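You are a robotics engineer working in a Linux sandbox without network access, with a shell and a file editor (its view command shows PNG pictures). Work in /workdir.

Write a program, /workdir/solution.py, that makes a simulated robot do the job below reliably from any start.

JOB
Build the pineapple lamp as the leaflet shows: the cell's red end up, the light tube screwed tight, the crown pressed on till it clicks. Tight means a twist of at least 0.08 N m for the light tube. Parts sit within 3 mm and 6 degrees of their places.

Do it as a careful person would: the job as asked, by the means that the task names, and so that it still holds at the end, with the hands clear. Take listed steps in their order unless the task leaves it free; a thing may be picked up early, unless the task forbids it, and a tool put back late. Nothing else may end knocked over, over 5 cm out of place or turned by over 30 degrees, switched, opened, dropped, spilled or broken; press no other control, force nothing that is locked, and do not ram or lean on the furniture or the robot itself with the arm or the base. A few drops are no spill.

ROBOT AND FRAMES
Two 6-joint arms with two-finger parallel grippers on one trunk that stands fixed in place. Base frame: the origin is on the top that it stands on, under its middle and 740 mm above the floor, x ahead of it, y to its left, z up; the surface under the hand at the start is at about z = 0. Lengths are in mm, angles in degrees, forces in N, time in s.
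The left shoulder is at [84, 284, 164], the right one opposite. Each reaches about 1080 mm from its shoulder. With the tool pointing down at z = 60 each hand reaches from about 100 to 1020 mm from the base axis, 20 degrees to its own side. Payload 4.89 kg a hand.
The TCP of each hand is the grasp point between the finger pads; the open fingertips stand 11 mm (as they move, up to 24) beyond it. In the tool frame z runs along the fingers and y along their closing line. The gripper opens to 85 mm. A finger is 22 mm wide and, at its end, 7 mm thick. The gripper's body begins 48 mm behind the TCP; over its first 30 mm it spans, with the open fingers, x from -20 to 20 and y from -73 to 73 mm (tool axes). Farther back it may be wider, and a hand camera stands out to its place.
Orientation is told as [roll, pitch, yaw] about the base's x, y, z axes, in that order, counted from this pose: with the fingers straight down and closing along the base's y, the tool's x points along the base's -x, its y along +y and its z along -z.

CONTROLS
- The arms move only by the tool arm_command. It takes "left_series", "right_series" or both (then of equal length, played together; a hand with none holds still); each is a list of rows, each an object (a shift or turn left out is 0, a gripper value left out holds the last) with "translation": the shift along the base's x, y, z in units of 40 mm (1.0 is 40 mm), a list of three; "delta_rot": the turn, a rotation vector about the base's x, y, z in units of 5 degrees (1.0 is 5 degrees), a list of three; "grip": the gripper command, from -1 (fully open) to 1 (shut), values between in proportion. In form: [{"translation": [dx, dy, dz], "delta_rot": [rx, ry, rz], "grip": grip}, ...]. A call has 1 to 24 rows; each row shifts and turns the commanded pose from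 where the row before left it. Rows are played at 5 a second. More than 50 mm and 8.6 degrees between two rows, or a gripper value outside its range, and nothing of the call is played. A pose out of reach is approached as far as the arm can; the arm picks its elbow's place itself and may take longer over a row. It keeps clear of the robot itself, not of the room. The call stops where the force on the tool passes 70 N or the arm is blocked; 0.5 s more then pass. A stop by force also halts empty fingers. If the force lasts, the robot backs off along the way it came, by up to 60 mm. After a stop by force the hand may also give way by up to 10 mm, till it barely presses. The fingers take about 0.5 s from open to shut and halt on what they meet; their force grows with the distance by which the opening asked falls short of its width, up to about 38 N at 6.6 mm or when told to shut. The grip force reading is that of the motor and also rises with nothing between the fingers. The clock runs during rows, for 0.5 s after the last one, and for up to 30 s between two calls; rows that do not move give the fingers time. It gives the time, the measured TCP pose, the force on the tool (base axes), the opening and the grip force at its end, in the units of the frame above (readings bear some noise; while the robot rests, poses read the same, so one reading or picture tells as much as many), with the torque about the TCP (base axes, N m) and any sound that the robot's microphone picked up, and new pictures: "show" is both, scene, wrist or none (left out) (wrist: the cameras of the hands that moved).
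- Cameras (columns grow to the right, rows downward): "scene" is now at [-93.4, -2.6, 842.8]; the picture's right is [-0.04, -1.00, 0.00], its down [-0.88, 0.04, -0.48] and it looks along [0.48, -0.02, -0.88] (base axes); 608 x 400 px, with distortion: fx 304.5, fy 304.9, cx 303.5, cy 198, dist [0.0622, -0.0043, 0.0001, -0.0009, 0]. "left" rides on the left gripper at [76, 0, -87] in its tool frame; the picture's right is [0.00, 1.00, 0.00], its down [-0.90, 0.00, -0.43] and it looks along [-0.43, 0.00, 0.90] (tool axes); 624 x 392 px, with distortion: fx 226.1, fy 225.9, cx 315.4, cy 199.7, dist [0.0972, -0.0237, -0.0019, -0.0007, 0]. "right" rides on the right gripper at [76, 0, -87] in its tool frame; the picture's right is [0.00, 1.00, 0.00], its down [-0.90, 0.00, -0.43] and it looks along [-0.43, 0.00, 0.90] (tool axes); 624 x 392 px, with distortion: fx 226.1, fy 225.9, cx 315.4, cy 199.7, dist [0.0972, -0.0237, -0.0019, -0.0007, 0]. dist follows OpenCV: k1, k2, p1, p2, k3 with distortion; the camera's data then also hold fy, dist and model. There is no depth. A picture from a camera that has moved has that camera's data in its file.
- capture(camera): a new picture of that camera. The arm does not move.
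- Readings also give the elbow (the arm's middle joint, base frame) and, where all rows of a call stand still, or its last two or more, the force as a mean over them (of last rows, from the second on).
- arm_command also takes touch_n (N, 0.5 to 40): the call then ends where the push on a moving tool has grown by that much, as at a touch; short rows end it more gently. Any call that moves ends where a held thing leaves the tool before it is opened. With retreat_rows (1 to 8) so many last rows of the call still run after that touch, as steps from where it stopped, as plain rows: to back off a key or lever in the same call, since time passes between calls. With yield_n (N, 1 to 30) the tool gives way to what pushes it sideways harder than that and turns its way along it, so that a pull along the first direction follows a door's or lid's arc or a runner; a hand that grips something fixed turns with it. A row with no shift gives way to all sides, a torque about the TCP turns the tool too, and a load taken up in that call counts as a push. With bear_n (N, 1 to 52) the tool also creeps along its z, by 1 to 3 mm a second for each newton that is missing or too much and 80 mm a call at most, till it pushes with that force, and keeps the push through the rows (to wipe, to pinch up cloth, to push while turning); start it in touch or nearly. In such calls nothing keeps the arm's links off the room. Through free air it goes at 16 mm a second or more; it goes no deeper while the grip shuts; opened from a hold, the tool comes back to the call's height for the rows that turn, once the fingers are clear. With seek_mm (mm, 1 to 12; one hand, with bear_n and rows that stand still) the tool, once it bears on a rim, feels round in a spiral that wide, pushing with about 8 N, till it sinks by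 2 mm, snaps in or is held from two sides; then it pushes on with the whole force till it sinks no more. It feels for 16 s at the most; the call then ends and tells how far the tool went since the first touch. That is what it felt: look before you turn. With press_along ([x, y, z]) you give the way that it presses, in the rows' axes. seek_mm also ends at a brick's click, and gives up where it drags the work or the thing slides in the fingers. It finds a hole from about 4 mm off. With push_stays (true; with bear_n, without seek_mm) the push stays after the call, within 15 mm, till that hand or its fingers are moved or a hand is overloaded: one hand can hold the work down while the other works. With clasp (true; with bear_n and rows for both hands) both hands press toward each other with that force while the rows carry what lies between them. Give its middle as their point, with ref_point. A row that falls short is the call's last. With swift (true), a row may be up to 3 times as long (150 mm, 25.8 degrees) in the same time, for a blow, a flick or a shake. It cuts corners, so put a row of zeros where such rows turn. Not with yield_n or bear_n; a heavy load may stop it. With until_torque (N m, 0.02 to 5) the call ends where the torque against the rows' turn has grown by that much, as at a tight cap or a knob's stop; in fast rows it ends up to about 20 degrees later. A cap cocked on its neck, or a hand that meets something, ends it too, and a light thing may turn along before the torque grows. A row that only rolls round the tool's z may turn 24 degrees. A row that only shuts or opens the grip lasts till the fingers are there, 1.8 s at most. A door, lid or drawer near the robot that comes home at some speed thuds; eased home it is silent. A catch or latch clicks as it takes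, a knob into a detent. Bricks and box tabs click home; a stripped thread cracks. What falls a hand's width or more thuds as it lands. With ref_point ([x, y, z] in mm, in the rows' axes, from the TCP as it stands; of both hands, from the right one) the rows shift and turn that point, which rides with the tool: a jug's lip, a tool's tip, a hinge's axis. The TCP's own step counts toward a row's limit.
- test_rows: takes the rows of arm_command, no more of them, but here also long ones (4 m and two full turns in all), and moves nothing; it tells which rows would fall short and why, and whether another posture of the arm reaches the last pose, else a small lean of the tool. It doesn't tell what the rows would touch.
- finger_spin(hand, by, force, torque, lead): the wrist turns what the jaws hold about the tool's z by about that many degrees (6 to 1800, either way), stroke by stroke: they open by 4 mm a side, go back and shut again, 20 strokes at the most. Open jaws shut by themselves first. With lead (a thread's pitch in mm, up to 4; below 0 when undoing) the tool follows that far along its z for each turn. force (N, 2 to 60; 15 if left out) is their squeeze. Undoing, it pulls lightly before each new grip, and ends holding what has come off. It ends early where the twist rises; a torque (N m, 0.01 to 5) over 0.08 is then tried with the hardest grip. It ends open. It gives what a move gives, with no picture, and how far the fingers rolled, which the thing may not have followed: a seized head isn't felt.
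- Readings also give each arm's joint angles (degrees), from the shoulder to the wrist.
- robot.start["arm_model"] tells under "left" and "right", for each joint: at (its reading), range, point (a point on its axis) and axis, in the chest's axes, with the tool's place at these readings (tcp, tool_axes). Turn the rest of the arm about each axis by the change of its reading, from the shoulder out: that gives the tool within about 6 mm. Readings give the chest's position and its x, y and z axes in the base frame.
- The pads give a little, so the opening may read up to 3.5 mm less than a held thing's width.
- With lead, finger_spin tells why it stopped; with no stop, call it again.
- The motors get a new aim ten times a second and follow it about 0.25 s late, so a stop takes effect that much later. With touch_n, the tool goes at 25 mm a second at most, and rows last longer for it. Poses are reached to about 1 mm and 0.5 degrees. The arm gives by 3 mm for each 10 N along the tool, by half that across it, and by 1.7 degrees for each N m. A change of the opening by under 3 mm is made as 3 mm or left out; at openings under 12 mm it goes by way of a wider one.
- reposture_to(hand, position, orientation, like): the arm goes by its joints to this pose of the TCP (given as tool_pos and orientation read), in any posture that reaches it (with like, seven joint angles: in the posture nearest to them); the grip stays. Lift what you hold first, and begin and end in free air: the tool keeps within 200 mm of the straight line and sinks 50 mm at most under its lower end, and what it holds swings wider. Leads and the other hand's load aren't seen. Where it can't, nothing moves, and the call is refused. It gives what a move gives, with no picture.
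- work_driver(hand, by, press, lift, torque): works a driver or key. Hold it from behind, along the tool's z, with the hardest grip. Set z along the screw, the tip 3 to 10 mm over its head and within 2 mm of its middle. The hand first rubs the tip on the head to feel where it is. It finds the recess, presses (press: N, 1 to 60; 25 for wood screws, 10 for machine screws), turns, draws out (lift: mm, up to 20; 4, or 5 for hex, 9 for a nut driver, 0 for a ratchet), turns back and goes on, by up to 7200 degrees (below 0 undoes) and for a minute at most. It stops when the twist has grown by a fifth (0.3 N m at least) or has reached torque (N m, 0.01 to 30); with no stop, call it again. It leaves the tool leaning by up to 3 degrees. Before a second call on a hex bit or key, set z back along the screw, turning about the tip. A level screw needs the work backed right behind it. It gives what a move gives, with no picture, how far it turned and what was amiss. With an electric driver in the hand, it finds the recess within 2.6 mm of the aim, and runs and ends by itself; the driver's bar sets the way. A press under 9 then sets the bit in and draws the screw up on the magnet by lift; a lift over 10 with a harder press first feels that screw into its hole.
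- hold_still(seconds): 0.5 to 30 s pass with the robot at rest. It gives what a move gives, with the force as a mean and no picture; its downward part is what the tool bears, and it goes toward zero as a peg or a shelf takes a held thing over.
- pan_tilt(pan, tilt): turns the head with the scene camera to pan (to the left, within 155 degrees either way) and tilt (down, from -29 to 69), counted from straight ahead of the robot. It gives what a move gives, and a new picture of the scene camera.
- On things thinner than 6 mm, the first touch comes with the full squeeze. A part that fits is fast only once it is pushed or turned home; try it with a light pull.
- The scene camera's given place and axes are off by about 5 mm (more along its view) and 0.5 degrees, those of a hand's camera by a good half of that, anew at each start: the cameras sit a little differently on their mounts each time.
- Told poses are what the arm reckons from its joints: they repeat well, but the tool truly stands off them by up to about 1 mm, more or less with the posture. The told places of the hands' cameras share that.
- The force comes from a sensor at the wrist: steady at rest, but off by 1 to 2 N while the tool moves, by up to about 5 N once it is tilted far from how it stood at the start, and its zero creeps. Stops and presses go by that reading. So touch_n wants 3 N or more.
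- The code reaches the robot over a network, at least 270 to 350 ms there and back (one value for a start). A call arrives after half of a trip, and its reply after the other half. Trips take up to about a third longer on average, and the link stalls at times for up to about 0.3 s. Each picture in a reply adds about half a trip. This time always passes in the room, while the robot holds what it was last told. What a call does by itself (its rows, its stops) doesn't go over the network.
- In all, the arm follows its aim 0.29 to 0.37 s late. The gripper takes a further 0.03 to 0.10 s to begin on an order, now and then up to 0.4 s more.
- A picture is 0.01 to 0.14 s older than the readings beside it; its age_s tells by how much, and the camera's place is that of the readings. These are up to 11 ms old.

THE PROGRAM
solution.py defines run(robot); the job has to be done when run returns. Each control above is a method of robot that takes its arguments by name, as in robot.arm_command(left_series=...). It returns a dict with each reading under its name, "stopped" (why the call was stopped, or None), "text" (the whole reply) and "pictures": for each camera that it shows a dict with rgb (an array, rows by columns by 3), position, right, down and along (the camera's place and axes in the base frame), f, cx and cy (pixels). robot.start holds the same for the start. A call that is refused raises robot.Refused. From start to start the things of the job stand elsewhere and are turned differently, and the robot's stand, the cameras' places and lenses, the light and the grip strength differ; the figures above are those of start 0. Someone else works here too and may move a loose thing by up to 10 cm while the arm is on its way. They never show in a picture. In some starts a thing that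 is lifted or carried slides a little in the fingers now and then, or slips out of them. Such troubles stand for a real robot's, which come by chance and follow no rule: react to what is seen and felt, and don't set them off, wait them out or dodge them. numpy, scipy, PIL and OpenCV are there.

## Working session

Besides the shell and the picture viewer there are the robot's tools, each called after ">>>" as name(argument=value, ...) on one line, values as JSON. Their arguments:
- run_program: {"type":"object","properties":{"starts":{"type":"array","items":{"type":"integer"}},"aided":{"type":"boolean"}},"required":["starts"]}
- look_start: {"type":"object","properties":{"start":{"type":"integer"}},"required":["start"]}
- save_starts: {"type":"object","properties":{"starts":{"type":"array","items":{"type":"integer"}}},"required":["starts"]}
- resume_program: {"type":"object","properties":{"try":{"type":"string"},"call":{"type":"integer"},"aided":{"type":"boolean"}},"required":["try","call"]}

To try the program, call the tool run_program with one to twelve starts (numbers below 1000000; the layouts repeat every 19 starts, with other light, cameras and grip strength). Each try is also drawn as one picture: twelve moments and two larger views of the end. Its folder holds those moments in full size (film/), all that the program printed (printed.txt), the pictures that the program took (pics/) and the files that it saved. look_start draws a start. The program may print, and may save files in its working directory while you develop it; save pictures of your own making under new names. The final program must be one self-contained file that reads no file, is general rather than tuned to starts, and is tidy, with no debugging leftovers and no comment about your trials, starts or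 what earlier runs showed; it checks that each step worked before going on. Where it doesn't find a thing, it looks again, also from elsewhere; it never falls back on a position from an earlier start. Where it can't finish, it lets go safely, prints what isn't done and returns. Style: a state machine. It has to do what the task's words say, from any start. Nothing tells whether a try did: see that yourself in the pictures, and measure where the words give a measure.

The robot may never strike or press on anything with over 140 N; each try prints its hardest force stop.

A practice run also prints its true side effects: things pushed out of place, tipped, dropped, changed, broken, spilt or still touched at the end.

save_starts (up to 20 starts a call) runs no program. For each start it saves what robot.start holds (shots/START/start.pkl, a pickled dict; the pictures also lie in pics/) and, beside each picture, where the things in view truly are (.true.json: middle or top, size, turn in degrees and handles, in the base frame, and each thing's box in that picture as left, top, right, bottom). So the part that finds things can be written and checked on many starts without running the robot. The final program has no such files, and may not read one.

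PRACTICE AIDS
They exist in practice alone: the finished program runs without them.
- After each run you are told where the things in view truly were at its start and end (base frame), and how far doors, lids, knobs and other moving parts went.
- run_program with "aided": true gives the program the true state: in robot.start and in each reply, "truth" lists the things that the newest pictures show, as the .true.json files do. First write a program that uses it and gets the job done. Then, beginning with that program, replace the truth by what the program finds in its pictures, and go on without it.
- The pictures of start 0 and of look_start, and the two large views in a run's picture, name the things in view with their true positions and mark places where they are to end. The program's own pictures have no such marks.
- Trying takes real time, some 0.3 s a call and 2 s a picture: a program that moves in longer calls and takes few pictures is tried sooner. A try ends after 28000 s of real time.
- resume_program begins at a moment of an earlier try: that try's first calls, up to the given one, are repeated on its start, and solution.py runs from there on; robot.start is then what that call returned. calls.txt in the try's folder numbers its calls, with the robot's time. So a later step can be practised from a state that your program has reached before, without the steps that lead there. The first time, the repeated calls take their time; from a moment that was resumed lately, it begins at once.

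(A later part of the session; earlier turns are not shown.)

```bash
cd /workdir && cat dev/src/c_body.py dev/src/d_arm.py
```

```text
# ------------------------------------------------------------------------ the robot's body

SHOULDER = np.array([60.0, -420.0, 164.0])      # of the right arm; the left is its mirror image
UPPER_ARM, FOREARM, WRIST_OFFSET, WRIST_LINK, HAND = 425.0, 392.0, 134.0, 100.0, 242.0
JOINT_LOW = np.array([-165, -90, 12, -62, 18, -170])
JOINT_HIGH = np.array([165, 108, 161, 268, 162, 170])
FULL_OPENING = 85.0
BODY_MARGIN = 27.0      # the controller keeps about this far from the arms' big links
MAST = np.vstack([chain([-8, 0, 100], [-160, 0, 800], 22, 30), chain([45, 0, 90], [-100, 0, 90], 27, 8),
                  [-10, 0, 20, 53]])
NO_BALLS = np.zeros((0, 4))


def fingertip(opening):
    """How far the fingertips stand beyond the TCP."""
    return np.sqrt(57.15 ** 2 - (opening / 2 - 5.3) ** 2) - 32.7


def finger_balls(opening):
    gap, tip = opening / 2, fingertip(opening)
    quarter = np.array([[7.5, gap + 3.5, tip - 3.5, 4], [4, gap + 7, tip - 12, 7.5],
                        [4, gap + 7, tip - 22, 7.5], [4, gap + 7, tip - 32, 7.5],
                        [10, gap + 9, tip - 46, 9], [8, gap + 23, tip - 49, 10],
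                        [7, 42 + opening / 4, -52, 12], [8, 55 + opening / 12, -70 - opening / 8, 13]])
    return np.vstack([quarter * [x, y, 1, 1] for x in (-1, 1) for y in (-1, 1)])


def hand_balls(opening):
    """The gripper, its camera and the last wrist link, in the tool frame."""
    return np.vstack([finger_balls(opening), chain([0, -28, -70], [0, 28, -70], 22, 3),
                      [82, 0, -99, 24], [52, 0, -116, 12], chain([0, 0, -120], [0, 0, -260], 42, 5)])


def mirror(side):
    return np.array([1.0, -1.0 if side == "left" else 1.0, 1.0])


def posture(side, stances):
    """Joint angles at each stance, and the balls of the arm's inner and outer links there."""
    stances = np.atleast_2d(stances)
    axes, flip = tool_axes(stances), mirror(side)
    tool_x, tool_z = axes[:, :, 0] * flip, axes[:, :, 2] * flip
    wrist = stances[:, :3] * flip - HAND * tool_z - SHOULDER
    swing = np.radians(heading(wrist.T)) - np.arcsin(np.minimum(1, WRIST_OFFSET / norm(wrist[:, :2])))
    out = level(np.degrees(swing))
    inward = np.cross(UP, out)
    link = np.cross(tool_z, inward)
    link /= np.maximum(norm(link), 1e-6)[:, None]
    knee = wrist - WRIST_LINK * link
    far, high = dot(knee, out), knee[:, 2]
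    bend = np.arccos(np.clip((far ** 2 + high ** 2 - UPPER_ARM ** 2 - FOREARM ** 2)
                             / (2 * UPPER_ARM * FOREARM), -1, 1))
    lift = np.arctan2(far, high) - np.arctan2(FOREARM * np.sin(bend), UPPER_ARM + FOREARM * np.cos(bend))
    joints = np.degrees(np.stack([
        swing, lift, bend, lift + bend + np.arctan2(link[:, 2], dot(link, out)),
        np.arccos(np.clip(dot(tool_z, inward), -1, 1)),
        np.arctan2(dot(np.cross(tool_x, link), tool_z), -dot(link, tool_x))], 1))
    upper = UPPER_ARM * (np.sin(lift)[:, None] * out + np.cos(lift)[:, None] * UP)

    def rods(*spans):
        return np.concatenate([
            np.dstack([(np.linspace(start, end, count, axis=1) + SHOULDER) * flip,
                       np.full((len(stances), count), radius)])
            for start, end, radius, count in spans], 1)

    inner = rods((0 * out - 110 * UP, 0 * out + 20 * UP, 66, 4), (40 * inward, 158 * inward, 62, 4),
                 (138 * inward + 0.12 * upper, 138 * inward + 0.9 * upper, 54, 8))
    outer = rods((upper + 20 * inward, upper + 140 * inward, 66, 3),
                 (upper + 7 * inward, knee - 127 * inward, 42, 9),
                 (knee - 147 * inward, knee, 43, 5), (knee + 35 * link, wrist + 10 * link, 44, 3))
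    return joints, inner, outer


def arm_balls(side, stance, opening):
    _, inner, outer = posture(side, stance)
    return np.vstack([inner[0], outer[0], carried(tool_pose(stance), hand_balls(opening))])


def unwound(side, stances):
    """The stances with the whole turns added to their yaws that match the last joint's angle."""
    stances = np.array(stances, float, ndmin=2)
    joints = posture(side, stances)[0]
    natural = (joints[:, 0] - joints[:, 5]) * mirror(side)[1]
    stances[:, 3] = natural + wrap(stances[:, 3] - natural)
    return stances


# -------------------------------------------------------------------------------- planning

STANCE_SCALE = np.array([1, 1, 1, 1.5, 4])      # about how far the hand sweeps for each unit
TRAVEL_HEIGHT = 56.0                            # over every loose part
TRAVEL_ROOM = 14.0


def span(a, b):
    return norm((a - b) * STANCE_SCALE)


def between(a, b, spacing=10.0):
    return np.linspace(a, b, int(span(a, b) / spacing) + 2)


class Space:
    """The room that one arm has, with a given opening and load, among given things."""

    def __init__(self, side, opening, other_arm, things, leaflet, load=NO_BALLS):
        self.side = side
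        self.tool = np.vstack([hand_balls(opening), load])
        self.robot = np.vstack([other_arm + [0, 0, 0, BODY_MARGIN], MAST + [0, 0, 0, 4]])
        self.things = np.vstack([things, [0, 0, -1e4, 0]])
        self.to_leaflet = np.linalg.inv(leaflet)
        self.wall = leaflet[0, 3] + 200

    def measure(self, stances):
        """For each stance: whether the robot can take it, its room among things, its lowest point."""
        stances = np.atleast_2d(stances)
        joints, inner, outer = posture(self.side, stances)
        tool = stances[:, None, :3] + self.tool[:, :3] @ tool_axes(stances).transpose(0, 2, 1)
        centres = np.concatenate([outer[..., :3], tool], 1)
        radii = np.r_[outer[0, :, 3], self.tool[:, 3]]

        def gaps(balls):
            apart = cdist(centres.reshape(-1, 3), balls[:, :3]) - balls[:, 3]
            return apart.min(1).reshape(len(stances), -1) - radii

        beyond_forearm = slice(12, None)
        own = np.array([(cdist(moving[beyond_forearm], fixed[:, :3]) - fixed[:, 3]).min(1)
                        for moving, fixed in zip(centres, inner)]) - radii[beyond_forearm]
        possible = (((joints > JOINT_LOW) & (joints < JOINT_HIGH)).all(1)
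                    & (own.min(1) > BODY_MARGIN) & (gaps(self.robot).min(1) > 0))
        x, y, z = np.moveaxis(apply(self.to_leaflet, centres), -1, 0)
        leaflet = np.max([0.454 * z - 0.891 * x, np.abs(y) - 210, z - 265], 0) - 8
        room = np.minimum(gaps(self.things), np.minimum(leaflet, self.wall - centres[..., 0]) - radii)
        heights = centres[..., 2] - radii
        room = np.where(radii > 20, np.minimum(room, heights - 4), room)
        return possible, room.min(1), heights.min(1)

    def room(self, stances, lifts=(0,)):
        """The least room of each stance and of those that lie by the lifts above it."""
        stances = np.atleast_2d(stances)
        least = np.full(len(stances), np.inf)
        for lift in lifts:
            left = least > 0
            if left.any():
                possible, room, _ = self.measure(raised(stances[left], lift))
                least[left] = np.minimum(least[left], np.where(possible, room, -np.inf))
        return least

    def route(self, start, goal):
        """Waypoints from one stance to another, or None."""
        _, rooms, heights = self.measure([start, goal])
        need, floor = min(TRAVEL_ROOM, rooms.min() - 1), min(TRAVEL_HEIGHT, heights.min() - 1)

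        def free(*stops):
            for a, b in zip(stops, stops[1:]):
                way = between(a, b)
                possible, room, height = self.measure(way)
                near_start, near_goal = span(way, start), span(way, goal)
                wanted = np.minimum(TRAVEL_ROOM, need + 0.1 * np.minimum(near_start, near_goal))
                if not ((possible | (near_start < 25)) & (room > wanted) & (height > floor)).all():
                    return False
            return True

        if free(start, goal):
            return [goal]
        for extra in (0, 40, 90, 160):
            top = max(start[2], goal[2]) + extra
            way = [raised(start, top - start[2]), raised(goal, top - goal[2]), goal]
            if free(start, *way):
                return straightened([start, *way], free)
        way = grow_trees(start, goal, free)
        return way and straightened(way, free)


def grow_trees(start, goal, free):
    """Joins two stances by growing a random tree from each."""
    dice = np.random.default_rng(0)
    low = np.minimum(np.minimum(start, goal), [60, -200, 120, start[3] - 90, -30])
    high = np.maximum(np.maximum(start, goal), [480, 200, 400, start[3] + 90, 30])
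    trees = [[[start]], [[goal]]]
    for turn in range(500):
        tree, other = trees[turn % 2], trees[1 - turn % 2]
        target = dice.uniform(low, high)
        branch = min(tree, key=lambda way: span(way[-1], target))
        node = branch[-1] + (target - branch[-1]) * min(1, dice.uniform(40, 250) / span(branch[-1], target))
        if free(branch[-1], node):
            tree.append(branch + [node])
            meeting = min(other, key=lambda way: span(way[-1], node))
            if free(node, meeting[-1]):
                way = tree[-1] + meeting[::-1]
                return way[::-1] if turn % 2 else way
    return None


def straightened(way, free):
    """The waypoints after the first, without those that a straight move can skip."""
    kept, at = [], 0
    while at < len(way) - 1:
        at = next(k for k in range(len(way) - 1, at, -1) if k == at + 1 or free(way[at], way[k]))
        kept.append(way[at])
    return kept


# --------------------------------------------------------------------------- moving an arm

class Arm:
    """Turns stances into rows and keeps track of the commanded pose."""

    def __init__(self, robot, side):
        self.robot, self.side = robot, side
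        self.reply = robot.start
        self.aim = self.pose
        self.mount = np.eye(4)      # correction of the hand camera's told pose
        self.calibrated = False

    def reading(self, name):
        return np.array(self.reply[f"{self.side}_{name}"], float)

    @property
    def pose(self):
        pose = frame(self.reading("tool_pos"))
        turn = Rotation.from_euler("xyz", self.reading("orientation"), degrees=True)
        pose[:3, :3] = turn.as_matrix() @ TOOL_DOWN
        return pose

    @property
    def stance(self):
        """The commanded pose as a stance."""
        yaw = heading(self.aim[:3, 1]) - 90
        lean = np.degrees(np.arctan2(self.aim[2, 0], -self.aim[2, 2]))
        return unwound(self.side, [*self.aim[:3, 3], yaw, lean])[0]

    @property
    def opening(self):
        return float(self.reading("opening"))

    @property
    def push(self):
        return self.reading("contact_force")[2]

    @property
    def twist(self):
        return self.reading("ft_torque")[2]

    def rows_to(self, stance, step=42.0, turn=8.0):
        """Pairs of a row and the commanded pose after it, straight to a stance."""
        start, before = self.stance, self.aim
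        change = stance - start
        count = int(max(norm(change[:3]) / step, norm(change[3:]) / turn)) + 1
        rows = []
        for pose in map(tool_pose, np.linspace(start, stance, count + 1)[1:]):
            spin = Rotation.from_matrix(pose[:3, :3] @ before[:3, :3].T).as_rotvec(degrees=True)
            shift = pose[:3, 3] - before[:3, 3]
            rows.append(({"translation": (shift / 40).tolist(), "delta_rot": (spin / 5).tolist()}, pose))
            before = pose
        return rows

    def play(self, rows, **options):
        """Plays rows; tells whether a touch or torque asked for in the options ended them."""
        for first in range(0, len(rows), 24):
            series, poses = zip(*rows[first:first + 24])
            start, end = self.aim[:3, 3], poses[-1][:3, 3]
            self.reply = self.robot.arm_command(**{f"{self.side}_series": list(series)}, **options)
            why = self.reply["stopped"] or ("out of reach" in self.reply["text"] and "out of reach")
            if not why:
                self.aim = poses[-1]
                continue
            self.aim = self.pose
            if "on the row's line" in why and norm(end - start) > 0:
                way = (end - start) / norm(end - start)
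                self.aim = min(poses, key=lambda pose: norm(pose[:3, 3] - self.pose[:3, 3])).copy()
                self.aim[:3, 3] = start + way * dot(self.pose[:3, 3] - start, way)
            if "asked" not in why:
                raise Setback(f"the {self.side} arm stopped: {why}")
            return True
        return False

    def move(self, stance, step=42.0, turn=8.0, rest=1, **options):
        rows = self.rows_to(stance, step, turn)
        return self.play(rows + [({}, rows[-1][1])] * rest, **options)

    def can_move(self, stance):
        """Asks the controller whether it would get to a stance."""
        change = stance - self.stance
        rows = self.rows_to(stance, max(42, norm(change[:3]) / 23), max(8, norm(change[3:]) / 23))
        answer = self.robot.test_rows(**{f"{self.side}_series": [row for row, _ in rows]})
        return "fall short" not in answer["text"]

    def feel(self, stance, force=5.0, step=3.0):
        """Moves gently toward a stance; tells whether something was touched on the way."""
        return self.move(stance, step, touch_n=force)

    def grip(self, opening):
        self.play([({"grip": 1 - 2 * min(opening, FULL_OPENING) / FULL_OPENING}, self.aim)])

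    def rest(self, rows=3):
        self.play([({}, self.aim)] * rows)

    def trim(self):
        """In free air, keeps the commanded pose on record within the arm's play of the measured one."""
        pose, self.aim = self.pose, self.aim.copy()
        self.aim[:3, 3] = pose[:3, 3] + np.clip(self.aim[:3, 3] - pose[:3, 3], -0.7, 0.7)
        off = Rotation.from_matrix(self.aim[:3, :3] @ pose[:3, :3].T).as_rotvec(degrees=True)
        self.aim[:3, :3] = frame(turn=np.clip(off, -0.15, 0.15))[:3, :3] @ pose[:3, :3]
```

```bash
cd /workdir && cat dev/rect.py dev/mont.py dev/layouts.py dev/t_reach.py dev/lib0.py; cat dev/extra.json
```

```text
import numpy as np,cv2,json
def load(f):
    c=json.load(open(f.replace('.png','.json'))); c['bgr']=cv2.imread(f); return c
def proj(c,P):
    A=np.array([c['right'],c['down'],c['along']]); q=(P-np.array(c['position']))@A.T
    x,y=q[...,0]/q[...,2],q[...,1]/q[...,2]; k1,k2,p1,p2,k3=c['dist']; r=x*x+y*y; s=1+k1*r+k2*r*r
    return np.stack([c['f']*(x*s+2*p1*x*y+p2*(r+2*x*x))+c['cx'],c['fy']*(y*s+p1*(r+2*y*y)+2*p2*x*y)+c['cy']],-1)
def rect(f,o,u,v,ur,vr,s=2,g=20,gamma=.55):
    c=load(f); U,V=np.meshgrid(np.arange(ur[0],ur[1],1/s),np.arange(vr[1],vr[0],-1/s))
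    m=proj(c,np.array(o)+U[...,None]*np.array(u)+V[...,None]*np.array(v)).astype(np.float32)
    im=cv2.remap(c['bgr'],m[...,0],m[...,1],cv2.INTER_CUBIC); im=(255*(im/255.)**gamma).astype(np.uint8)
    for a in range(-1000,1000,g):
        x=int((a-ur[0])*s); y=int((vr[1]-a)*s)
        cv2.putText(im,str(a),(x-8,10),0,.3,(0,255,255)); cv2.putText(im,str(a),(0,y+3),0,.3,(0,255,255))
        for b in range(-1000,1000,g): cv2.circle(im,(x,int((vr[1]-b)*s)),1,(0,0,255),-1)
    return im
import sys,glob,cv2,numpy as np,os
# usage: mont.py rundir|last cols scale crop(x0,y0,x1,y1|-) [slice|names]
d=sys.argv[1]
d=sorted(glob.glob('/workdir/runs/*'))[-1] if d=='last' else glob.glob(f'/workdir/runs/{d}*')[0]
cols=int(sys.argv[2]); sc=float(sys.argv[3]); crop=None if sys.argv[4]=='-' else list(map(int,sys.argv[4].split(',')))
fs=[f for f in sorted(glob.glob(d+'/pics/*.png'),key=lambda f:int(os.path.basename(f).split('_')[0])) if '/000_' not in f]
if len(sys.argv)>5:
    a=sys.argv[5]
    fs=eval('fs['+a+']') if ':' in a else [fs[int(i)] for i in a.split(',')]
ims=[]
for f in fs:
    im=cv2.imread(f)
    if 'scene' not in f: im=im[::-1,::-1]
    im=cv2.resize(im,(624,392))
    if crop: im=im[crop[1]:crop[3],crop[0]:crop[2]]
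    im=(255*(im/255.)**.75).astype(np.uint8)
    im=cv2.resize(im,None,fx=sc,fy=sc,interpolation=cv2.INTER_CUBIC if sc>1 else cv2.INTER_AREA)
    cv2.putText(im,os.path.basename(f)[:-4],(3,14),0,.45,(0,255,255),1); ims.append(im)
while len(ims)%cols: ims.append(ims[0]*0)
cv2.imwrite('/workdir/v/m.png',np.vstack([np.hstack(ims[i:i+cols]) for i in range(0,len(ims),cols)]))
import json,glob,numpy as np
NAMES={'lamp foot':'FOOT','lamp cell':'CELL','light tube':'TUBE','orange crystal ring':'ORANGE','yellow crystal ring':'YELLOW','green crystal ring':'GREEN','leaf collar':'COLLAR','leaf crown':'CROWN','leaflet':'LEAFLET'}
def true_pose(G,t):
    frame=G['frame']; n=NAMES[t['name']]; part=G[n]; c=np.array(t['centre'],float); UP=G['UP']
    if n=='LEAFLET': return frame(c*[1,1,0],UP*(t['yaw']+90))@frame([-96.5,0,0])
    h={'FOOT':33,'CELL':50,'TUBE':94,'COLLAR':20,'CROWN':60}.get(n,24)
    if t['tilt']<45: T=frame(c,UP*t['yaw'])
    elif n=='CROWN': T=frame(c,UP*t['yaw'])@frame(turn=[t['tilt'],0,0])
    else: T=frame(c,UP*t['yaw'])@frame(turn=[0,t['tilt'],0])
    return T@frame([0,0,-h/2])
def layout(G,s):
    out={}
    for f in glob.glob(f'/workdir/shots/*/pics/*.true.json'):
        if int(f.split('/')[3])%19==s%19:
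            for t in json.load(open(f))['things']:
                if t['name'] in NAMES: out[G[NAMES[t['name']]]]=true_pose(G,t)
    try:
        for t in json.load(open('/workdir/dev/extra.json')).get(str(s%19),[]): out[G[NAMES[t['name']]]]=true_pose(G,t)
    except FileNotFoundError: pass
    return out
import sys,time; sys.path.insert(0,'dev')
for f in 'a_head b_parts c_body'.split(): exec(open(f'dev/src/{f}.py').read())
from layouts import *
YAWS=np.arange(0,360,15.)
def park(side): return np.array([250,-850,380,-80,0])*[1,mirror(side)[1],1,mirror(side)[1],1]
t0=time.time()
for s in range(19):
    L=layout(globals(),s); line=f'{s:2d} '
    for part in PARTS:
        if part not in L: line+=f'{part.name[-6:]:>7} ?       '; continue
        T=L[part]; line+=f'{part.name[-6:]:>7} '
        for side,o in(('left','right'),('right','left')):
            sp=Space(side,part.width+20,arm_balls(o,park(o),85),np.vstack([carried(L[p],p.balls) for p in PARTS if p in L and p is not part]),L[LEAFLET])
            if part is FOOT: line+='%2d '%(sp.room(stances_at(T[:3,3]+UP*66,[0,0,0],YAWS,0),(0,50,100))>2).sum()
            elif tilt_of(T)<45:
                n=[(sp.room(stances_at(apply(T,UP*part.hold),[0,0,fingertip(part.width)-part.reach],YAWS,l),(0,30,60))>2).sum() for l in (part.leans[0],20,-20)]
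                line+='%2d '%n[0] if n[0] else '(%d)'%min(9,sum(n))
            else:
                y=heading(T[:3,2]); ok=lambda y,l:sp.room(stances_at(apply(T,UP*part.hold)+3*UP,[0,0,fingertip(part.width)-part.reach],[y],l),(0,30,60))[0]>2
                a=sum(ok(y+180,l) for l in(-45,-37,-29))+(sum(ok(y,l) for l in(45,55)) if part is TUBE else 0)
                b=sum(ok(y+k,l) for k in(0,180) for l in(-40,-20,0,20,40))
                line+='%2d '%a if a else '(%d)'%min(9,b)
    print(line)
print(time.time()-t0)
import numpy as np, cv2, pickle
from scipy.spatial.transform import Rotation as Rot
np.set_printoptions(precision=2,suppress=True)
R0=np.diag([-1.,1,-1])
CAM=np.array([76.,0,-87])
Z=np.array([0,0,1.])
def rot(ax,deg):
    ax=np.array({'x':[1,0,0],'y':[0,1,0],'z':[0,0,1]}[ax] if isinstance(ax,str) else ax,float)
    return Rot.from_rotvec(ax/np.linalg.norm(ax)*np.radians(deg)).as_matrix()
def ext(w): return 10.5-43.4+np.sqrt(57.15**2-(w/2-5.3)**2)
def extra(r): return {k[:40]:str(v)[:90] for k,v in r.items() if v is not None and not k.startswith(('left_','right_','chest','head','text','time_s','truth','pictures','left joints','right joints','stopped in'))}
class Bot:
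    def __init__(s,robot):
        s.r=robot; s.last=robot.start; s.truth={}; s.upd(robot.start)
        if 'left_tool_pos' not in s.last: s.upd(robot.hold_still(seconds=.5))
        s.cmd={h:s.pose(h) for h in('left','right')}; s.n=0
    def upd(s,r):
        if 'left_tool_pos' in r: s.last=r
        for x in r.get('truth') or []: s.truth[x['name']]=x
        return r
    def pose(s,h):
        return np.array(s.last[h+'_tool_pos']), Rot.from_euler('xyz',s.last[h+'_orientation'],degrees=True).as_matrix()@R0
    def show(s,h,tag,r): print(tag,r[h+'_tool_pos'],r[h+'_orientation'],'F',r[h+'_contact_force'],'T',r[h+'_ft_torque'],'o',r[h+'_opening'],r[h+'_grip_force'],extra(r) or '',r['time_s'])
    def t(s,*names):
        for n in names:
            x=s.truth[n]; print('  ',n,x['centre'],x['yaw'],x['tilt'],x['foot_top_z'],{k:v for k,v in x.items() if k not in('name','centre','yaw','tilt','foot_top_z','size')} or '')
    def move(s,h,p=None,R=None,step=45,turn=8,grip=None,d=None,v=False,**kw):
        p0,Ra=s.cmd[h]
        if R is None: R=Ra
        p=p0+(d if d is not None else 0) if p is None else np.array(p,float)
        d=p-p0; w=np.degrees(Rot.from_matrix(R@Ra.T).as_rotvec())
        n=max(1,int(np.ceil(np.linalg.norm(d)/step)),int(np.ceil(np.linalg.norm(w)/turn)))
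        row={'translation':(d/n/40).tolist(),'delta_rot':(w/n/5).tolist()}
        if grip is not None: row['grip']=1-2*grip/85
        rows=[row]*n
        for i in range(0,len(rows),24):
            r=s.upd(s.r.arm_command(**{h+'_series':rows[i:i+24]},**kw))
            if r['stopped']: break
        s.cmd[h]=(p,R)
        bad=np.linalg.norm(s.pose(h)[0]-p)>3
        if r['stopped'] or 'bear_n' in kw or 'out of reach' in r['text']: s.cmd[h]=s.pose(h)
        if v or kw or r['stopped'] or bad or extra(r): s.show(h,f'move {p}',r)
        return r
    def grip(s,h,mm,**kw):
        r=s.upd(s.r.arm_command(**{h+'_series':[{'grip':1-2*mm/85}]},**kw)); s.show(h,f'grip {mm}',r)
        return r
    def cap(s,c,tag=''):
        r=s.upd(s.r.capture(camera=c))
        pickle.dump((r,s.last|{'pictures':None}),open(f'cap{s.n:03d}_{tag}.pkl','wb')); s.n+=1
        return rcat: dev/extra.json: No such file or directory
```

View /workdir/start0/pics/000_scene.png

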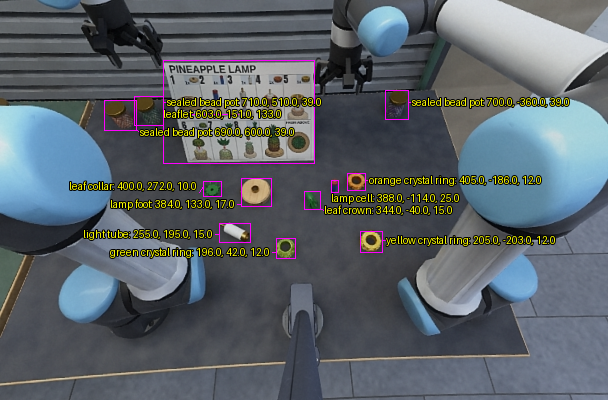

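```bash
cd /workdir && ls runs/*/ | head -150; ls shots/1 shots/1/pics; cat shots/1/pics/*scene.true.json | head -c 2500; cat shots/1/pics/000_right.json
```

```text
runs/002_start0/:
calls.txt
cap000_leaf.pkl
cap001_leaf.pkl
cap002_leaf.pkl
cap003_leaf.pkl
cap004_leaf.pkl
cap005_leaf.pkl
cap006_leaf.pkl
cap007_leaf.pkl
cap008_leaf.pkl
cap009_leaf.pkl
cap010_leaf collar.pkl
cap011_leaf collar.pkl
cap012_lamp foot.pkl
cap013_lamp foot.pkl
cap014_light tube.pkl
cap015_light tube.pkl
cap016_green crystal ring.pkl
cap017_green crystal ring.pkl
cap018_leaf crown.pkl
cap019_leaf crown.pkl
cap020_lamp cell.pkl
cap021_lamp cell.pkl
cap022_orange crystal ring.pkl
cap023_orange crystal ring.pkl
cap024_yellow crystal ring.pkl
cap025_yellow crystal ring.pkl
film
film.png
pics
printed.txt
solution.py

runs/003_start0/:
calls.txt
film
film.png
pics
printed.txt
solution.py

runs/004_start0/:
calls.txt
cap000_.pkl
cap001_.pkl
cap002_.pkl
cap003_.pkl
cap004_.pkl
cap005_.pkl
cap006_.pkl
cap007_.pkl
cap008_.pkl
cap009_.pkl
cap010_.pkl
cap011_.pkl
cap012_.pkl
cap013_.pkl
cap014_.pkl
film
film.png
pics
printed.txt
solution.py

runs/005_start0/:
calls.txt
cap000_.pkl
cap001_.pkl
cap002_.pkl
cap003_.pkl
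cap004_.pkl
cap005_.pkl
cap006_.pkl
cap007_.pkl
cap008_.pkl
cap009_.pkl
cap010_.pkl
cap011_.pkl
film
film.png
pics
printed.txt
solution.py

runs/006_start0/:
calls.txt
cap000_.pkl
cap001_.pkl
cap002_.pkl
cap003_.pkl
cap004_.pkl
cap005_.pkl
cap006_.pkl
cap007_.pkl
film
film.png
pics
printed.txt
solution.py

runs/007_start0/:
calls.txt
cap000_.pkl
cap001_.pkl
cap002_.pkl
cap003_.pkl
cap004_.pkl
film
film.png
pics
printed.txt
solution.py

runs/008_start0/:
calls.txt
cap000_.pkl
cap001_.pkl
cap002_.pkl
cap003_.pkl
cap004_.pkl
cap005_.pkl
cap006_.pkl
cap007_.pkl
cap008_.pkl
film
film.png
pics
printed.txt
solution.py

runs/009_start0/:
calls.txt
cap000_.pkl
cap001_.pkl
cap002_.pkl
cap003_.pkl
cap004_.pkl
cap005_.pkl
cap006_.pkl
cap007_.pkl
cap008_.pkl
cap009_.pkl
cap010_.pkl
cap011_.pkl
cap012_.pkl
cap013_.pkl
film
film.png
pics
shots/1:
pics
start.pkl

shots/1/pics:
000_left.json
000_left.png
000_left.true.json
000_right.json
000_right.png
000_right.true.json
000_scene.json
000_scene.png
000_scene.true.json
{"time_s": 0.0, "things": [{"name": "lamp foot", "centre": [172.0, 205.0, 17.0], "size": [92.0, 92.0, 33.0], "yaw": -100.0, "tilt": 0, "foot_top_z": [0.0, 33.0], "box": [236, 213, 269, 244]}, {"name": "lamp cell", "centre": [292.0, 6.0, 25.0], "size": [18.0, 18.0, 50.0], "yaw": -111.0, "tilt": 0, "foot_top_z": [0.0, 50.0], "box": [320, 192, 327, 204]}, {"name": "orange crystal ring", "centre": [386.0, 15.0, 12.0], "size": [56.0, 56.0, 24.0], "yaw": -165.0, "tilt": 0, "foot_top_z": [0.0, 24.0], "box": [315, 165, 332, 181]}, {"name": "yellow crystal ring", "centre": [197.0, 21.0, 12.0], "size": [58.0, 58.0, 24.0], "yaw": -154.0, "tilt": 0, "foot_top_z": [0.0, 24.0], "box": [305, 218, 325, 238]}, {"name": "green crystal ring", "centre": [347.0, 104.0, 12.0], "size": [55.0, 55.0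, 24.0], "yaw": 46.0, "tilt": 0, "foot_top_z": [0.0, 24.0], "box": [286, 173, 303, 191]}, {"name": "leaf collar", "centre": [402.0, 256.0, 10.0], "size": [60.0, 60.0, 20.0], "yaw": -89.0, "tilt": 0, "foot_top_z": [0.0, 20.0], "box": [243, 153, 260, 169]}, {"name": "light tube", "centre": [275.0, -167.0, 15.0], "size": [30.0, 30.0, 94.0], "yaw": -174.0, "tilt": 90, "foot_top_z": [0.0, 31.0], "box": [373, 195, 385, 226]}, {"name": "leaf crown", "centre": [420.0, -233.0, 15.0], "size": [40.0, 35.0, 60.0], "yaw": 148.0, "tilt": 84, "foot_top_z": [-6.0, 35.0], "box": [392, 164, 411, 180]}, {"name": "leaflet", "centre": [632.0, 85.0, 133.0], "size": [420.0, 193.0, 265.0], "yaw": -97.0, "tilt": 0, "foot_top_z": [0.0, 265.0], "box": [247, 23, 387, 148]}, {"name": "sealed bead pot", "centre": [710.0, 410.0, 39.0], "size": [62.0, 62.0, 78.0], "yaw": -90.0, "tilt": 0, "foot_top_z": [0.0, 78.0], "box": [214, 67, 235, 96]}, {"name": "sealed bead pot", "centre": [690.0, 500.0, 39.0], "size": [62.0, 62.0, 78.0], "yaw": -90.0, "tilt": 0, "foot_top_z": [0.0, 78.0], "box": [188, 68, 212, 97]}, {"name": "sealed bead pot", "centre": [700.0, -460.0, 39.0], "size": [62.0, 62.0, 78.0], "yaw": -90.0, "tilt": 0, "foot_top_z": [0.0, 78.0], "box": [455, 91, 485, 119]}]}{"position": [469.6, -127.1, 361.9], "right": [0.0, 1.0, -0.0005], "down": [0.9031, 0.0002, 0.4295], "along": [0.4295, -0.0005, -0.9031], "f": 226.1, "cx": 315.4, "cy": 199.7, "fy": 225.9, "dist": [0.0972, -0.0237, -0.0019, -0.0007, 0], "model": "radial", "age_s": 0.113}
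```

```bash
cd /workdir && python3 dev/mont.py 002 4 0.75 - 10:26 && cp v/m.png v/m1.png && python3 - <<'E'
import cv2,numpy as np
ims=[cv2.resize(cv2.imread(f'shots/{s}/pics/000_scene.png'),(456,300)) for s in range(1,17)]
cv2.imwrite('v/m2.png',np.vstack([np.hstack(ims[i:i+4]) for i in range(0,16,4)]))
E
for r in runs/*; do echo $r $(ls $r/pics/*.png | wc -l); done; cat runs/010_start0/solution.py | tail -60
```

```text
runs/002_start0 29
runs/003_start0 3
runs/004_start0 18
runs/005_start0 15
runs/006_start0 8
runs/007_start0 5
runs/008_start0 9
runs/009_start0 14
runs/010_start0 8
runs/011_start0 9
runs/012_start0 9
    return Rot.from_rotvec(ax/np.linalg.norm(ax)*np.radians(deg)).as_matrix()
def ext(w): return 10.5-43.4+np.sqrt(57.15**2-(w/2-5.3)**2)
def extra(r): return {k[:40]:str(v)[:90] for k,v in r.items() if v is not None and not k.startswith(('left_','right_','chest','head','text','time_s','truth','pictures','left joints','right joints','stopped in'))}
class Bot:
    def __init__(s,robot):
        s.r=robot; s.last=robot.start; s.truth={}; s.upd(robot.start)
        if 'left_tool_pos' not in s.last: s.upd(robot.hold_still(seconds=.5))
        s.cmd={h:s.pose(h) for h in('left','right')}; s.n=0
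    def upd(s,r):
        if 'left_tool_pos' in r: s.last=r
        for x in r.get('truth') or []: s.truth[x['name']]=x
        return r
    def pose(s,h):
        return np.array(s.last[h+'_tool_pos']), Rot.from_euler('xyz',s.last[h+'_orientation'],degrees=True).as_matrix()@R0
    def show(s,h,tag,r): print(tag,r[h+'_tool_pos'],r[h+'_orientation'],'F',r[h+'_contact_force'],'T',r[h+'_ft_torque'],'o',r[h+'_opening'],r[h+'_grip_force'],extra(r) or '',r['time_s'])
    def t(s,*names):
        for n in names:
            x=s.truth[n]; print('  ',n,x['centre'],x['yaw'],x['tilt'],x['foot_top_z'],{k:v for k,v in x.items() if k not in('name','centre','yaw','tilt','foot_top_z','size')} or '')
    def move(s,h,p=None,R=None,step=45,turn=8,grip=None,d=None,v=False,**kw):
        p0,Ra=s.cmd[h]
        if R is None: R=Ra
        p=p0+(d if d is not None else 0) if p is None else np.array(p,float)
        d=p-p0; w=np.degrees(Rot.from_matrix(R@Ra.T).as_rotvec())
        n=max(1,int(np.ceil(np.linalg.norm(d)/step)),int(np.ceil(np.linalg.norm(w)/turn)))
        row={'translation':(d/n/40).tolist(),'delta_rot':(w/n/5).tolist()}
        if grip is not None: row['grip']=1-2*grip/85
        rows=[row]*n
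        for i in range(0,len(rows),24):
            r=s.upd(s.r.arm_command(**{h+'_series':rows[i:i+24]},**kw))
            if r['stopped']: break
        s.cmd[h]=(p,R)
        bad=np.linalg.norm(s.pose(h)[0]-p)>3
        if r['stopped'] or 'bear_n' in kw or 'out of reach' in r['text']: s.cmd[h]=s.pose(h)
        if v or kw or r['stopped'] or bad or extra(r): s.show(h,f'move {p}',r)
        return r
    def grip(s,h,mm,**kw):
        r=s.upd(s.r.arm_command(**{h+'_series':[{'grip':1-2*mm/85}]},**kw)); s.show(h,f'grip {mm}',r)
        return r
    def cap(s,c,tag=''):
        r=s.upd(s.r.capture(camera=c))
        pickle.dump((r,s.last|{'pictures':None}),open(f'cap{s.n:03d}_{tag}.pkl','wb')); s.n+=1
        return r
def run(robot):
    b=Bot(robot)
    f=np.array([386,132,0.])
    b.move('left',[400,450,300],R0)
    for n,c,z in (('yellow crystal ring',[205,-203,0],48),('green crystal ring',[196,42,0],72),('leaf collar',[400,272,0],96)):
        c=np.array(c,float)
        h='right' if n[0]!='l' else 'left'
        if h=='left': b.move('right',[400,-350,300],R0)
        R=rot('z',120)@R0 if n[0]=='y' else R0
        b.move(h,c+Z*190,R,grip=78); b.move(h,c+Z*(23 if n[0]!='l' else 25),step=30); b.grip(h,0); b.move(h,c+Z*190); b.cap(h); b.t(n)
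        b.move(h,f+Z*190,R0); b.move(h,f+Z*150)
        b.move(h,f+Z*(z+18),step=5,touch_n=5); b.grip(h,72); b.move(h,f+Z*190); b.cap(h); b.t(n)
    c=np.array([344,-40,0.]); a=rot('z',-161)@[1,0,0]
    R=rot('z',19)@rot('y',-50)@R0
    g=c-a*20+Z*13
    p=g-R[:,2]*13+Z*4
    b.move(h,p+Z*170,R0); b.move(h,p+Z*90,R,grip=55); b.move(h,p+Z*20); b.move(h,p,step=5,touch_n=5); b.cap(h); b.grip(h,0)
    b.move(h,p+Z*110); b.cap(h); b.t('leaf crown')
```

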